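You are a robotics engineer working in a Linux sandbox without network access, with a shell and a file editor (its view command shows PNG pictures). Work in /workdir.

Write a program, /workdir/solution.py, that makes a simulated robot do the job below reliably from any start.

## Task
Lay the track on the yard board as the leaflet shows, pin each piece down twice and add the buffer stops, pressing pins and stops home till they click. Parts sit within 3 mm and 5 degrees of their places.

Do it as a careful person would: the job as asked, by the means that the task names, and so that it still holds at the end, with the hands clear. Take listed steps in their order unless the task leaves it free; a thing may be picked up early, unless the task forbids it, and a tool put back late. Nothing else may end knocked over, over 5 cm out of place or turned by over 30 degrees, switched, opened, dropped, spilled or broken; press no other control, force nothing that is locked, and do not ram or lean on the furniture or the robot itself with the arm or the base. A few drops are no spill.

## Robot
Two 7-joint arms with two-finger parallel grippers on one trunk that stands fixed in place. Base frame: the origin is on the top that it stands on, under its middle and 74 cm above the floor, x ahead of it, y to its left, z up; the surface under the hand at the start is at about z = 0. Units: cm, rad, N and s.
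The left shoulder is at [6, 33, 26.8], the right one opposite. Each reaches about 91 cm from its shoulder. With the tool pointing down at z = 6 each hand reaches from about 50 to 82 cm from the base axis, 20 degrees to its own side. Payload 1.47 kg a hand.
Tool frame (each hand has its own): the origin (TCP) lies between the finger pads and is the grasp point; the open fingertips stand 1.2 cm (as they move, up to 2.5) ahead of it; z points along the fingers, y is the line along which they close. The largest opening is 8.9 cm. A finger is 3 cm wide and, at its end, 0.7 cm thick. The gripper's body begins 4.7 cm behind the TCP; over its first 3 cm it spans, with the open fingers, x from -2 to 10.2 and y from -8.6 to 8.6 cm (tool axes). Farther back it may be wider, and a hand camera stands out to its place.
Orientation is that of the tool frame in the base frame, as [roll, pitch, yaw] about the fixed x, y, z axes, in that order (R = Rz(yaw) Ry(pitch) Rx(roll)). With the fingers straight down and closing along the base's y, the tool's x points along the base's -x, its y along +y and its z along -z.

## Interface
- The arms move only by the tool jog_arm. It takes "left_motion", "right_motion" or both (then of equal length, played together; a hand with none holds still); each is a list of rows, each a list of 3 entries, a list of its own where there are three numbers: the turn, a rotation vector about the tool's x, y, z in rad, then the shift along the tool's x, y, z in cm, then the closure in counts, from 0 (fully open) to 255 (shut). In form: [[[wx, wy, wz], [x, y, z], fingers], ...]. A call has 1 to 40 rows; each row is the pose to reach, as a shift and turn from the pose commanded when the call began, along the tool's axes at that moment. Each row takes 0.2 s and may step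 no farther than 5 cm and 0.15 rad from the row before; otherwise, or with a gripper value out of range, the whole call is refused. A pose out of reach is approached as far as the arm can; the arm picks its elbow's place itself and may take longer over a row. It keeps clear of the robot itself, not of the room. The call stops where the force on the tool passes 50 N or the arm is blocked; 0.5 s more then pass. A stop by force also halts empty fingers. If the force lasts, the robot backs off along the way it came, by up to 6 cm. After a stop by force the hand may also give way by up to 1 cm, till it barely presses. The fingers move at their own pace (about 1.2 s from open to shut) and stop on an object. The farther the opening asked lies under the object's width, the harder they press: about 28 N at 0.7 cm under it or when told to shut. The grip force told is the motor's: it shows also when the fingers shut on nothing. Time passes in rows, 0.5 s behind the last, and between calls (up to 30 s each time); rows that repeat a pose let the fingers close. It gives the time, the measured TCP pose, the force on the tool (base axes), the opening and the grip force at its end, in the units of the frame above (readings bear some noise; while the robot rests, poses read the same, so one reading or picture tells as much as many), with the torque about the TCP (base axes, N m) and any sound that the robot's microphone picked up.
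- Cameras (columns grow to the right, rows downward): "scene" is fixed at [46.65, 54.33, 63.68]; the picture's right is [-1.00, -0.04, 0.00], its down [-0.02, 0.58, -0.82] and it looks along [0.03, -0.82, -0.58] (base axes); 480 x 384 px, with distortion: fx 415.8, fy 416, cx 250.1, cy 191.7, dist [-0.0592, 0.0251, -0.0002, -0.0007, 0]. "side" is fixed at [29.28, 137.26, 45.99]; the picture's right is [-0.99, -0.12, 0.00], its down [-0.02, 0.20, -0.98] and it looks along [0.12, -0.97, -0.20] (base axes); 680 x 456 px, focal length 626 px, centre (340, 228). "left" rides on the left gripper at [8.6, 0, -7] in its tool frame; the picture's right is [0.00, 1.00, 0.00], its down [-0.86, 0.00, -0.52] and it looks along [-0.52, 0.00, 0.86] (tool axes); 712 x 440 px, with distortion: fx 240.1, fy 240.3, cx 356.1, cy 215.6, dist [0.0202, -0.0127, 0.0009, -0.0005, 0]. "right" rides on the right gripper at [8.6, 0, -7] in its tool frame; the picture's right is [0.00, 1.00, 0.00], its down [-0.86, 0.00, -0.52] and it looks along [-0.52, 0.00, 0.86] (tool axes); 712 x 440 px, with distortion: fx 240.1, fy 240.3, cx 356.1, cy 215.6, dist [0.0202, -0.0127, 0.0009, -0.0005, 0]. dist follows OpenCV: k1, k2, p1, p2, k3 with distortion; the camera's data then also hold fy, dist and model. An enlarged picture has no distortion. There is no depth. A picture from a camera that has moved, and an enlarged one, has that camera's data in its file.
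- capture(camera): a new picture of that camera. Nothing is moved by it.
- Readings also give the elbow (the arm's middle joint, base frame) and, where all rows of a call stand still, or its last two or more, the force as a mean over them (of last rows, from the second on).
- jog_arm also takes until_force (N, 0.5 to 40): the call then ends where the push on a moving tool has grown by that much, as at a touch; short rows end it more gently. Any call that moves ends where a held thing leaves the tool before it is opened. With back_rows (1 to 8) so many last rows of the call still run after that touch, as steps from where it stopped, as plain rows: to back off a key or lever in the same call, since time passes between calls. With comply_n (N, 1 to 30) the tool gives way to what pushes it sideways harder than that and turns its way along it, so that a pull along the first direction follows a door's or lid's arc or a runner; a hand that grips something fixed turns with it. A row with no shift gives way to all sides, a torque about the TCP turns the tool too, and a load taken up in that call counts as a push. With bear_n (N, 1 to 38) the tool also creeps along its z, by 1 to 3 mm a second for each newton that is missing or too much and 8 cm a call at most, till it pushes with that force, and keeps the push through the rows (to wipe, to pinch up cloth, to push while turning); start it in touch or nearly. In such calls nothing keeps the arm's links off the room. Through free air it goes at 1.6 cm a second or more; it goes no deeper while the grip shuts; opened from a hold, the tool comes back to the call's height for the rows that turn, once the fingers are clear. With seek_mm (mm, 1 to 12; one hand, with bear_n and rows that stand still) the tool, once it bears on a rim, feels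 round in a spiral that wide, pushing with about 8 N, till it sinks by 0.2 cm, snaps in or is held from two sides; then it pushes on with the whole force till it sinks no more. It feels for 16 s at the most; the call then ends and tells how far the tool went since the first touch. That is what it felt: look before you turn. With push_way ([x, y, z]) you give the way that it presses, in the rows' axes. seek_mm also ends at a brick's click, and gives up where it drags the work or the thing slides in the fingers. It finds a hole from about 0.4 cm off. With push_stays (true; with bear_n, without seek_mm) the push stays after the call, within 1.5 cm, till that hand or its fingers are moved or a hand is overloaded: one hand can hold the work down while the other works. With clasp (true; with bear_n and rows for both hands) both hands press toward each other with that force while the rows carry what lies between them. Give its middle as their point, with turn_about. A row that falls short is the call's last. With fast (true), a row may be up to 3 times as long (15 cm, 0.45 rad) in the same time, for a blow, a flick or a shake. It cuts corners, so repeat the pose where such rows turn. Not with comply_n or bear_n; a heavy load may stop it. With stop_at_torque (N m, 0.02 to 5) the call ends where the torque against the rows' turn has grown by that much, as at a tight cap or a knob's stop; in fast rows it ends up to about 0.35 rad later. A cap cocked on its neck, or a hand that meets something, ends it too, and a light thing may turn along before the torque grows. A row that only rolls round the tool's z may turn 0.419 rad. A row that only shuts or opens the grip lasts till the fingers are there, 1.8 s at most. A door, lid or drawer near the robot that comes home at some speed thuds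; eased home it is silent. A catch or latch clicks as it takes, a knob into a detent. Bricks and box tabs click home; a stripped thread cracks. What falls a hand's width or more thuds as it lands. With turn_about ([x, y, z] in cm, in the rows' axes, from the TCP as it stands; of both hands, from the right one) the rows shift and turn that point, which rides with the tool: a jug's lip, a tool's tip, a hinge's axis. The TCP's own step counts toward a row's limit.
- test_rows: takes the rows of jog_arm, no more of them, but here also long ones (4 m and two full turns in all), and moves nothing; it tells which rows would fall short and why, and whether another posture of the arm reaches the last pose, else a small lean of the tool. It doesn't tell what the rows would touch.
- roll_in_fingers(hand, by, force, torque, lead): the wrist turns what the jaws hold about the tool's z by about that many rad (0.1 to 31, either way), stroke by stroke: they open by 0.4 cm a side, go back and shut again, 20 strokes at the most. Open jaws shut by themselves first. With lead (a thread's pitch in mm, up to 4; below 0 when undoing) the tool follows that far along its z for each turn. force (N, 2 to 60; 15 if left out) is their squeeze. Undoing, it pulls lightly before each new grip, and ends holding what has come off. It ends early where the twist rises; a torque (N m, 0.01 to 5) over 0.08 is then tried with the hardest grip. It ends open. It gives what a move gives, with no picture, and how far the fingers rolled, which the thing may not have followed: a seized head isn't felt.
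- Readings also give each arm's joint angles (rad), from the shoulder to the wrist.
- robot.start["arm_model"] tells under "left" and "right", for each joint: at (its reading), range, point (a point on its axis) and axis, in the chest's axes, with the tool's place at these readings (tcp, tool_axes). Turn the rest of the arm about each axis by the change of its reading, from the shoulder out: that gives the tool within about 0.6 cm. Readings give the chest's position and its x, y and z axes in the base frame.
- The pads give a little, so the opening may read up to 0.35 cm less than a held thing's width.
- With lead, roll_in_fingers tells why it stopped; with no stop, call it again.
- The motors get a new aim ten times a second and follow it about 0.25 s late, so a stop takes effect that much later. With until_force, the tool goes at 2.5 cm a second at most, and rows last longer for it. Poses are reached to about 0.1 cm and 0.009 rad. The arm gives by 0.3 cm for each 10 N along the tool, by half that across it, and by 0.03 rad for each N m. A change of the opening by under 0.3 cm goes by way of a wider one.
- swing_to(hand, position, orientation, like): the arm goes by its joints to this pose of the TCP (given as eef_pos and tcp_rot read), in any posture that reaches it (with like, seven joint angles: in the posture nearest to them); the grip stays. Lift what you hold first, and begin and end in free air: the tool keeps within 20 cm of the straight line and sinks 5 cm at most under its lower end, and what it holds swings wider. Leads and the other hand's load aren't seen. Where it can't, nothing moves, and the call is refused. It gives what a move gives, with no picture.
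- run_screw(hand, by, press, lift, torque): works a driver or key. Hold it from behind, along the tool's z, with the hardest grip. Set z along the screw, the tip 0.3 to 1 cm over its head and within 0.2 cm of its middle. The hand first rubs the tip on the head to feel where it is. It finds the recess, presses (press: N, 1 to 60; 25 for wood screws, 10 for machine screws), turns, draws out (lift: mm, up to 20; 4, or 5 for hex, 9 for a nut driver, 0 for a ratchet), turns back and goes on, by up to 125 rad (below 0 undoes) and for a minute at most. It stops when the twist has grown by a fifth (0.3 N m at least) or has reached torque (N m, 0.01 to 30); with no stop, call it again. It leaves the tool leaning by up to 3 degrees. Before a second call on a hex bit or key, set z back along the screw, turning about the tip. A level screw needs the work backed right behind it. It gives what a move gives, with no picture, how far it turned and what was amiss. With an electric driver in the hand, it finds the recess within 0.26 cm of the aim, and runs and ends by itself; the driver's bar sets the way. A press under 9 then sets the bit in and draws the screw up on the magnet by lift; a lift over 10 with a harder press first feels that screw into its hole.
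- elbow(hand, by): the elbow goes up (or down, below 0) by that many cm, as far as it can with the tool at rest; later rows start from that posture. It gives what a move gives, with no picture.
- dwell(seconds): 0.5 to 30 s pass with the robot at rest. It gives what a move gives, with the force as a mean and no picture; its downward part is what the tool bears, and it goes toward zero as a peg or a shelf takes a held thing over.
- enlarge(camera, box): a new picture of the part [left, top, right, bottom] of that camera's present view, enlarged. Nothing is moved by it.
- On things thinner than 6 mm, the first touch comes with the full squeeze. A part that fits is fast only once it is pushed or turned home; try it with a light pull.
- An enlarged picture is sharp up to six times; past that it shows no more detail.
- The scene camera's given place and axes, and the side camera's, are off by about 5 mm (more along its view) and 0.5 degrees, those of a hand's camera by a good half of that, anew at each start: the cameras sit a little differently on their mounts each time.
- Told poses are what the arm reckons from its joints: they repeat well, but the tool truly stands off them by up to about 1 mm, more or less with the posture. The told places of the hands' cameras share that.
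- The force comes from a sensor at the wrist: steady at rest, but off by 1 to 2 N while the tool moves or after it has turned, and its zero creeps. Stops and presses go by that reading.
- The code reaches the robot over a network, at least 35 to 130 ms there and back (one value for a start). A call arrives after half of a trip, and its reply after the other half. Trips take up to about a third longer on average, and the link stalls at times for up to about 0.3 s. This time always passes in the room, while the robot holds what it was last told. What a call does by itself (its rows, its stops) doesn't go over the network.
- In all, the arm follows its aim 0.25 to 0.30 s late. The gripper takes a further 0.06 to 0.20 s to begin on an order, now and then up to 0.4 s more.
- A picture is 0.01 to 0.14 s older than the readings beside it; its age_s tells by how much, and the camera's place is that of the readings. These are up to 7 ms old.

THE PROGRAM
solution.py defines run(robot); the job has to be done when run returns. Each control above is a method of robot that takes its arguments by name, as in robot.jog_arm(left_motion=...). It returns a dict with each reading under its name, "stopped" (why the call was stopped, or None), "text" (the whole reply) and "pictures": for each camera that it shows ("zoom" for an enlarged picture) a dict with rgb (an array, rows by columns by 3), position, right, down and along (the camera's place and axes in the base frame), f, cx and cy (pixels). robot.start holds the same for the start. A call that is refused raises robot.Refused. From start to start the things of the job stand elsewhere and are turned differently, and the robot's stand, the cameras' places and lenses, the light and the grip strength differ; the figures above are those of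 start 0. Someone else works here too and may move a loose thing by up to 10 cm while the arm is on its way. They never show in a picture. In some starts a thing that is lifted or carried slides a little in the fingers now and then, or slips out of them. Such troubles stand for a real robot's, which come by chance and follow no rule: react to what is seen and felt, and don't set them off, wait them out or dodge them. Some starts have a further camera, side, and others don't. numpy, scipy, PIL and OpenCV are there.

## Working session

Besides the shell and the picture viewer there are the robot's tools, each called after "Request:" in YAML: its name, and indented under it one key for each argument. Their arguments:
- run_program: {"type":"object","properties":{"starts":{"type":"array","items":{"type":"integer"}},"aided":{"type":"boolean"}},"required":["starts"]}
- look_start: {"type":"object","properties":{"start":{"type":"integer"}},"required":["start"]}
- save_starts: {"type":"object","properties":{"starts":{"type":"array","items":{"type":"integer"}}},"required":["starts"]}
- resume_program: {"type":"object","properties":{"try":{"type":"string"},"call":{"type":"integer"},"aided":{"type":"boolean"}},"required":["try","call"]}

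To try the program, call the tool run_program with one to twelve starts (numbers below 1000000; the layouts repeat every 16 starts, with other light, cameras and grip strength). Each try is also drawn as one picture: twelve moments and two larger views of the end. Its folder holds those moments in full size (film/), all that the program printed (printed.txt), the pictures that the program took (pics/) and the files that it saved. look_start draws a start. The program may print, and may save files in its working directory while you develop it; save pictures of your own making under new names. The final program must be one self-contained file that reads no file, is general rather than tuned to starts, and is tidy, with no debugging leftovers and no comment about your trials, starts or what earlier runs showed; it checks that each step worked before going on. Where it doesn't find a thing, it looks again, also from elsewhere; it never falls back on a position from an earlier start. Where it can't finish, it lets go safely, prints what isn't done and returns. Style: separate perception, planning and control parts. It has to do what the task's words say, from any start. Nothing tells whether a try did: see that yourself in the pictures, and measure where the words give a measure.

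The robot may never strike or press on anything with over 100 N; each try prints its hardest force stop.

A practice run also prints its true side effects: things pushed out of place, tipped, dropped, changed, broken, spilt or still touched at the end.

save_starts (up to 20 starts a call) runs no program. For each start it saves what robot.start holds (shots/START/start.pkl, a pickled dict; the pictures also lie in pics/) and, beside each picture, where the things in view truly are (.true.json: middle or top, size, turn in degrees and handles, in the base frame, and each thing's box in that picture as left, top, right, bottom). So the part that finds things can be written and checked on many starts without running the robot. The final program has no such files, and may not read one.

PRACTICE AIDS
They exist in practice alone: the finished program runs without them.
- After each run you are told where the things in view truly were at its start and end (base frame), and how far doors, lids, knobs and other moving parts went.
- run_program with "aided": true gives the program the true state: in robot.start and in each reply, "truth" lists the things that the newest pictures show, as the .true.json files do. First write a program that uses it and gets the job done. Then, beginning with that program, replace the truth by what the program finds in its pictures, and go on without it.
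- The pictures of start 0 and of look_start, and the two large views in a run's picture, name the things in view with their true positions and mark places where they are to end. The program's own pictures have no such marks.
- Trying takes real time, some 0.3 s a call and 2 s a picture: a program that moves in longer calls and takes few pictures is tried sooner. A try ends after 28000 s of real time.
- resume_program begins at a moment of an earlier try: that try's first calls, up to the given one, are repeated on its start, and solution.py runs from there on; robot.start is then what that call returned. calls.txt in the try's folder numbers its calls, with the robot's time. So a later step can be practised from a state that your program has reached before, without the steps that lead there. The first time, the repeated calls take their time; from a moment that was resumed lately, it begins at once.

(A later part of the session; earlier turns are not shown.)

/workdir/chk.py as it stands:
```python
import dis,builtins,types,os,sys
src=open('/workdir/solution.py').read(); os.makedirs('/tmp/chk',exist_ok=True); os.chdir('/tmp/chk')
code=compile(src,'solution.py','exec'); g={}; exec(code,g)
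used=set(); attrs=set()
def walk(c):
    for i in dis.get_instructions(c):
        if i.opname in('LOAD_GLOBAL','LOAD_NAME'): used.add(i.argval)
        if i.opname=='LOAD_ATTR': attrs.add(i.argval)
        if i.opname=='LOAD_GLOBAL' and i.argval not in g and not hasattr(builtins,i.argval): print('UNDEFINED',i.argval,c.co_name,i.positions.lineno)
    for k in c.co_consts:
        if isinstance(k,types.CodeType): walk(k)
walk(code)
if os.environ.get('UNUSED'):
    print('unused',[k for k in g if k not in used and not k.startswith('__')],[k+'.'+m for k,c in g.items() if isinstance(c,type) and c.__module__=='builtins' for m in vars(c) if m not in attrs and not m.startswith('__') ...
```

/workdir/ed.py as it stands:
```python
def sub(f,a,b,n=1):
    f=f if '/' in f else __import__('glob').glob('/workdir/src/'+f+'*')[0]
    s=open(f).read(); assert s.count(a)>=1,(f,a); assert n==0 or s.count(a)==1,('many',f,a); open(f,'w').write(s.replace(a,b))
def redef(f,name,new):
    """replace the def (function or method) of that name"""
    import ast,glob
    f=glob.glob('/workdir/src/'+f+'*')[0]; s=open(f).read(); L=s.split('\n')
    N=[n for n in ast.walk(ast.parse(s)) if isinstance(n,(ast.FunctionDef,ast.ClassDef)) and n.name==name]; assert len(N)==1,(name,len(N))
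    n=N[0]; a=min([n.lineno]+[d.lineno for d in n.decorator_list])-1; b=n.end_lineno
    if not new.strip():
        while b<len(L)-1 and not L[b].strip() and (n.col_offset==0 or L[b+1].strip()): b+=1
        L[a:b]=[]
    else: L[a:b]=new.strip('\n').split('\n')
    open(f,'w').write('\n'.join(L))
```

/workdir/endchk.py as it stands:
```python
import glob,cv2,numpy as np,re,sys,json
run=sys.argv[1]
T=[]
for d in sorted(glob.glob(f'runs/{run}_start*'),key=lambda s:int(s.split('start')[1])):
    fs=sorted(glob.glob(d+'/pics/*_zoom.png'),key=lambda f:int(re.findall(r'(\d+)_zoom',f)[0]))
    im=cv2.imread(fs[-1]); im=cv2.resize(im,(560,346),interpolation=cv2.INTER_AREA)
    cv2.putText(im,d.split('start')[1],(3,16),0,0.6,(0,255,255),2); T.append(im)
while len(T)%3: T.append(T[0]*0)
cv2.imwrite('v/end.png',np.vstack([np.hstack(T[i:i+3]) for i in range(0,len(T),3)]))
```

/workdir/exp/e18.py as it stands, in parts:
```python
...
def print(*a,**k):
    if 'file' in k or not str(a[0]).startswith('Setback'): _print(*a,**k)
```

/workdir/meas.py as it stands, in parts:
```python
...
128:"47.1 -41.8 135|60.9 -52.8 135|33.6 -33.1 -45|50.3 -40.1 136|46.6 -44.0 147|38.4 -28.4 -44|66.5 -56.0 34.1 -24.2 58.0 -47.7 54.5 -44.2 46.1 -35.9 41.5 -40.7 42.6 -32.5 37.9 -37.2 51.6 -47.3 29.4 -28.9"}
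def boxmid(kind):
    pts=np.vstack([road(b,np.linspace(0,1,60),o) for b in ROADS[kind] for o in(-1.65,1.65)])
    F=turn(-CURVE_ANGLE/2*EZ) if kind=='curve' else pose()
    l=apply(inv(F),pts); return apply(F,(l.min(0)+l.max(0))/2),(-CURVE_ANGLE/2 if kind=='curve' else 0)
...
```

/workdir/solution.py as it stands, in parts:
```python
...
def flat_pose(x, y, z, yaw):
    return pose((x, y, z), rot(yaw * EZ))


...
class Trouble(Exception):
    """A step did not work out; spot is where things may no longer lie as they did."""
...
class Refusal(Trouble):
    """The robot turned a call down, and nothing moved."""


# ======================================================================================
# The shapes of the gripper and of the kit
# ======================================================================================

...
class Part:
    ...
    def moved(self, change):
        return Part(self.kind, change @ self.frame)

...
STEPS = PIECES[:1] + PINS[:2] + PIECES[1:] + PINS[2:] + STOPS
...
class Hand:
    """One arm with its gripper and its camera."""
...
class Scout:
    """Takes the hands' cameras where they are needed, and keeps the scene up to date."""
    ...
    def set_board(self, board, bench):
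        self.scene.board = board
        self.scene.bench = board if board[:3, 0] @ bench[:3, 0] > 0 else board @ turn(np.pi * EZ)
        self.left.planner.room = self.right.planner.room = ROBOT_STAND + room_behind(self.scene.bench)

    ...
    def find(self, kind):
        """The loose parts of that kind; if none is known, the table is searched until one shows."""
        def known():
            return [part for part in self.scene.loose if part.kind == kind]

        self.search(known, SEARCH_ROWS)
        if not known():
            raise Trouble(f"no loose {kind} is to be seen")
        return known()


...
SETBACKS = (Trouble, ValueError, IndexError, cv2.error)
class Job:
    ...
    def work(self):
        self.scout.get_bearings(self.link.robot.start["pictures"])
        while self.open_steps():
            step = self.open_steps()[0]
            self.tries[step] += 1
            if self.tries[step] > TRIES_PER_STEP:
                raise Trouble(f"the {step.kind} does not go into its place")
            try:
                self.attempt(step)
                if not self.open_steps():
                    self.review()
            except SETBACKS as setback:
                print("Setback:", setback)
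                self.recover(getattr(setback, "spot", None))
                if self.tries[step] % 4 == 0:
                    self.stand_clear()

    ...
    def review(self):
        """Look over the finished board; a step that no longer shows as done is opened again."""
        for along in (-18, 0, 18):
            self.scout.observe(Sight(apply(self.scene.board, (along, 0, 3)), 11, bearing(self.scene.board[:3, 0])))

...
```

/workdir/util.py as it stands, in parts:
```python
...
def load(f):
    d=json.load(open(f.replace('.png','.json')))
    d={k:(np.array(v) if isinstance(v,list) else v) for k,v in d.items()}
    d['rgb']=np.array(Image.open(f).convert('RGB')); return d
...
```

```bash
cd /workdir && python3 - <<'EOF'
from ed import *
sub('a_','''    """The robot turned a call down, and nothing moved."""
''','''    """The robot turned a call down, and nothing moved."""


class Missing(Trouble):
    """A part did not show in a search of the whole table from all sides."""
''')
sub('e1','raise Trouble(f"no loose {kind} is to be seen")','raise Missing(f"no loose {kind} is to be seen")')
sub('f_','''                    self.review()
            except SETBACKS as setback:
''','''                    self.review()
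            except Missing:
                raise
            except SETBACKS as setback:
''')
EOF
cat src/*.py > solution.py && UNUSED=1 python3 - < chk.py; awk 'length>120' solution.py; diff solution_057.py solution.py
grep -l "no loose" runs/05[157]_*/printed.txt
timeout 100 python3 - <<'EOF'
import pickle, solution as S
class R:
    start=pickle.load(open('shots/0/start.pkl','rb'))
    class Refused(Exception): pass
n=[0,0]
def gb(self,p):
    B=S.flat_pose(47.4,-41.7,0,135*S.DEG); self.set_board(B,B); self.scene.done=list(S.STEPS[:14])
S.Scout.get_bearings=gb
S.Scout.observe=lambda s,*a,**k:n.__setitem__(0,n[0]+1) or []
S.Hand.make_room=lambda s:n.__setitem__(1,n[1]+1)
S.run(R()); print('sights',n[0],'hands parked',n[1])
EOF
timeout 60 python3 endchk.py 057
```

```text
unused ['run'] []
152a153,156
> class Missing(Trouble):
>     """A part did not show in a search of the whole table from all sides."""
> 
> 
2353c2357
<             raise Trouble(f"no loose {kind} is to be seen")
---
>             raise Missing(f"no loose {kind} is to be seen")
2648a2653,2654
>             except Missing:
>                 raise
runs/057_start139/printed.txt
Giving up: no loose pin is to be seen
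Not done: 1 x pin, 2 x stop
sights 54 hands parked 2
```

View /workdir/v/end.png

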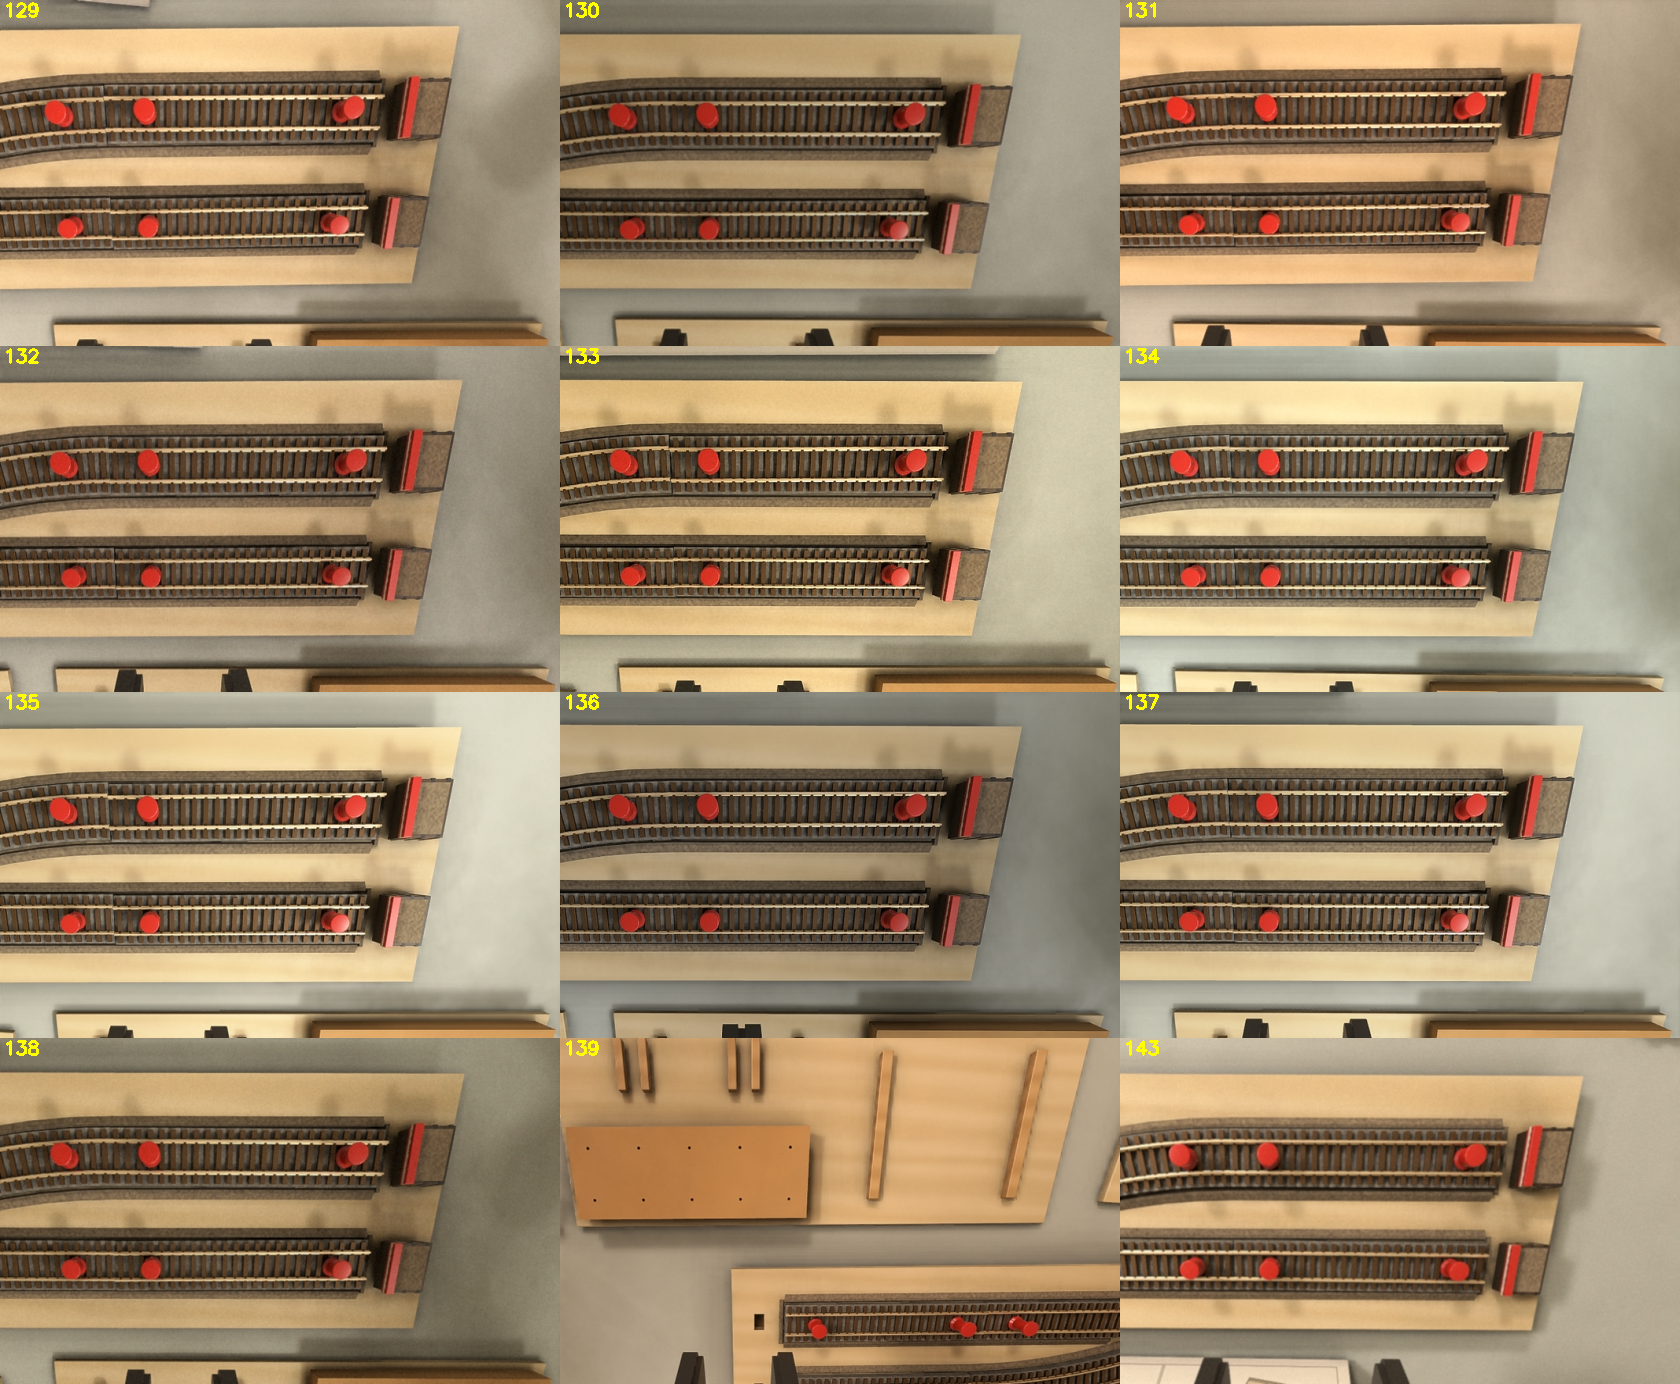

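```bash
cd /workdir && python3 - <<'EOF'
s=open('meas.py').read()
E='''E={129:"36.4 -31.3 136|50.3 -42.3 136|22.9 -22.8 -44|39.6 -29.7 136|35.9 -33.6 147|27.6 -18.0 136|55.8 -45.4 35.3 -25.5 18.6 -18.6 43.8 -33.8 30.8 -30.3 47.3 -37.2 31.8 -22.1 40.9 -36.9 23.3 -13.9 27.1 -26.9",
130:"47.3 -41.7 135|61.0 -52.8 135|33.9 -32.9 -45|50.5 -40.0 135|46.7 -43.9 146|38.6 -28.2 -45|58.1 -47.7 34.4 -24.0 41.6 -40.6 42.8 -32.4 66.5 -56.0 46.3 -35.9 38.0 -37.1 29.7 -28.8 54.6 -44.2 51.7 -47.3",
131:"43.3 -31.4 136|57.3 -42.3 136|29.8 -22.9 -44|46.5 -29.8 136|42.8 -33.7 147|34.4 -18.1 136|54.3 -37.2 25.5 -18.8 47.9 -36.9 62.8 -45.4 30.1 -14.0 50.7 -33.8 34.0 -27.0 42.2 -25.6 38.6 -22.2 37.6 -30.4",
132:"43.6 -31.1 135|57.4 -42.2 135|30.2 -22.4 -45|46.8 -29.4 136|43.0 -33.3 147|34.8 -17.6 135|34.4 -26.5 62.9 -45.4 30.7 -13.5 26.0 -18.2 42.6 -25.3 51.0 -33.6 54.5 -37.0 39.1 -21.8 48.1 -36.7 38.0 -30.0",
133:"47.3 -41.7 135|61.0 -52.8 135|33.8 -32.9 -45|50.5 -40.0 135|46.7 -43.9 147|38.6 -28.2 -45|38.0 -37.1 42.8 -32.4 46.3 -35.9 51.7 -47.3 58.1 -47.7 66.5 -56.0 34.4 -24.0 41.6 -40.6 29.7 -28.7 54.6 -44.2",
134:"43.5 -31.3 136|57.4 -42.2 136|29.9 -22.7 -44|46.7 -29.6 136|42.9 -33.5 147|34.6 -17.9 136|50.9 -33.7 48.0 -36.8 34.2 -26.8 30.4 -13.8 42.4 -25.5 38.9 -22.1 25.7 -18.6 62.9 -45.4 54.4 -37.2 37.9 -30.2",
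135:"47.3 -41.7 135|61.0 -52.8 135|33.9 -33.0 -44|50.4 -40.1 135|46.7 -44.0 146|38.6 -28.2 -45|38.1 -37.1 41.6 -40.6 34.4 -24.1 46.3 -35.9 66.5 -56.0 54.7 -44.2 29.7 -28.8 51.7 -47.3 42.8 -32.4 58.2 -47.7",
136:"43.7 -31.1 135|57.5 -42.2 135|30.2 -22.4 -44|46.9 -29.5 135|43.1 -33.3 147|34.9 -17.7 135|62.9 -45.4 26.0 -18.3 30.7 -13.5 48.1 -36.7 39.1 -21.8 42.6 -25.3 38.0 -30.0 54.5 -37.1 34.4 -26.6 51.0 -33.6",
137:"47.3 -41.7 135|61.0 -52.8 135|33.8 -33.0 -45|50.4 -40.1 135|46.6 -44.0 147|38.6 -28.3 -45|34.4 -24.1 38.0 -37.1 54.6 -44.2 41.6 -40.6 51.7 -47.3 42.8 -32.4 29.6 -28.8 46.2 -35.9 58.1 -47.7 66.5 -56.0",
138:"36.5 -31.1 135|50.2 -42.2 135|23.0 -22.4 -45|39.6 -29.4 135|35.8 -33.4 146|27.8 -17.7 136|47.3 -37.1 23.5 -13.5 27.2 -26.5 35.4 -25.3 40.9 -36.7 30.8 -30.0 55.7 -45.4 43.8 -33.6 18.8 -18.2 31.9 -21.8",
143:"46.8 -41.6 -43|32.6 -31.0 -43|60.5 -49.8 137|43.7 -43.4 137|47.3 -39.3 -31|56.0 -54.7 137|35.7 -36.1 51.7 -50.8 52.5 -42.5 27.0 -28.0 42.2 -36.2 60.4 -58.8 48.0 -47.4 39.4 -39.4 56.2 -45.9 64.9 -53.9"}
'''
open('meas57.py','w').write(s[:s.index('E={')]+E+s[s.index('def boxmid'):].replace('055_','057_'))
EOF
timeout 120 python3 meas57.py; cat src/*.py | cmp - solution.py && python3 -c "import solution; print('final ok')"; grep -nE "open\(|pickle|truth" solution.py
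```

```text
129 pieces mm [1.5 1.3 1.5 1.4 1. ] deg 0.2 pins mm 1.1 stops [([2.1, -0.6, -2.5], 0.3), ([2.1, 0.6, -2.4], 0.3)]
130 pieces mm [0.9 1.3 0.9 1.1 1.1] deg 0.3 pins mm 1.0 stops [([1.4, 0.1, -1.2], 0.1), ([1.4, -0.0, -1.1], 0.1)]
131 pieces mm [1.8 1.5 1.2 1.3 1.4] deg 0.4 pins mm 1.3 stops [([1.8, -0.1, -1.9], 0.1), ([1.7, 0.3, -2.0], 0.2)]
132 pieces mm [1.5 1.3 0.8 1.1 1. ] deg 0.7 pins mm 1.5 stops [([1.6, 0.0, -0.8], 0.1), ([1.5, 0.2, -1.0], 0.1)]
133 pieces mm [1.  1.3 0.7 1.2 0.7] deg 0.7 pins mm 1.2 stops [([1.5, 0.1, -1.6], 0.1), ([1.5, -0.1, -1.6], 0.0)]
134 pieces mm [1.5 1.3 0.7 1.1 0.5] deg 0.2 pins mm 1.5 stops [([1.3, 0.1, -1.1], 0.4), ([1.3, -0.0, -1.0], 0.1)]
135 pieces mm [0.7 0.2 1.  0.7 0.9] deg 0.8 pins mm 1.2 stops [([1.3, 0.1, -0.8], 0.2), ([1.3, 0.0, -0.6], 0.1)]
136 pieces mm [1.4 1.1 0.2 1.1 0.3] deg 0.7 pins mm 0.5 stops [([1.5, 0.1, -1.8], 0.1), ([1.5, -0.2, -1.7], 0.1)]
137 pieces mm [0.7 0.2 0.9 0.3 0.1] deg 0.6 pins mm 1.0 stops [([1.4, 0.2, -1.0], 0.1), ([1.5, -0.0, -1.7], 0.1)]
138 pieces mm [0.5 0.8 1.  0.4 0.1] deg 0.8 pins mm 0.7 stops [([1.7, -0.1, -1.6], 0.4), ([1.6, 0.5, -1.7], 0.1)]
143 pieces mm [1.6 0.9 0.8 0.8 1. ] deg 0.4 pins mm 1.5 stops [([1.7, -0.7, -1.4], 0.3), ([1.9, -0.7, -1.5], 0.1)]
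final ok
```

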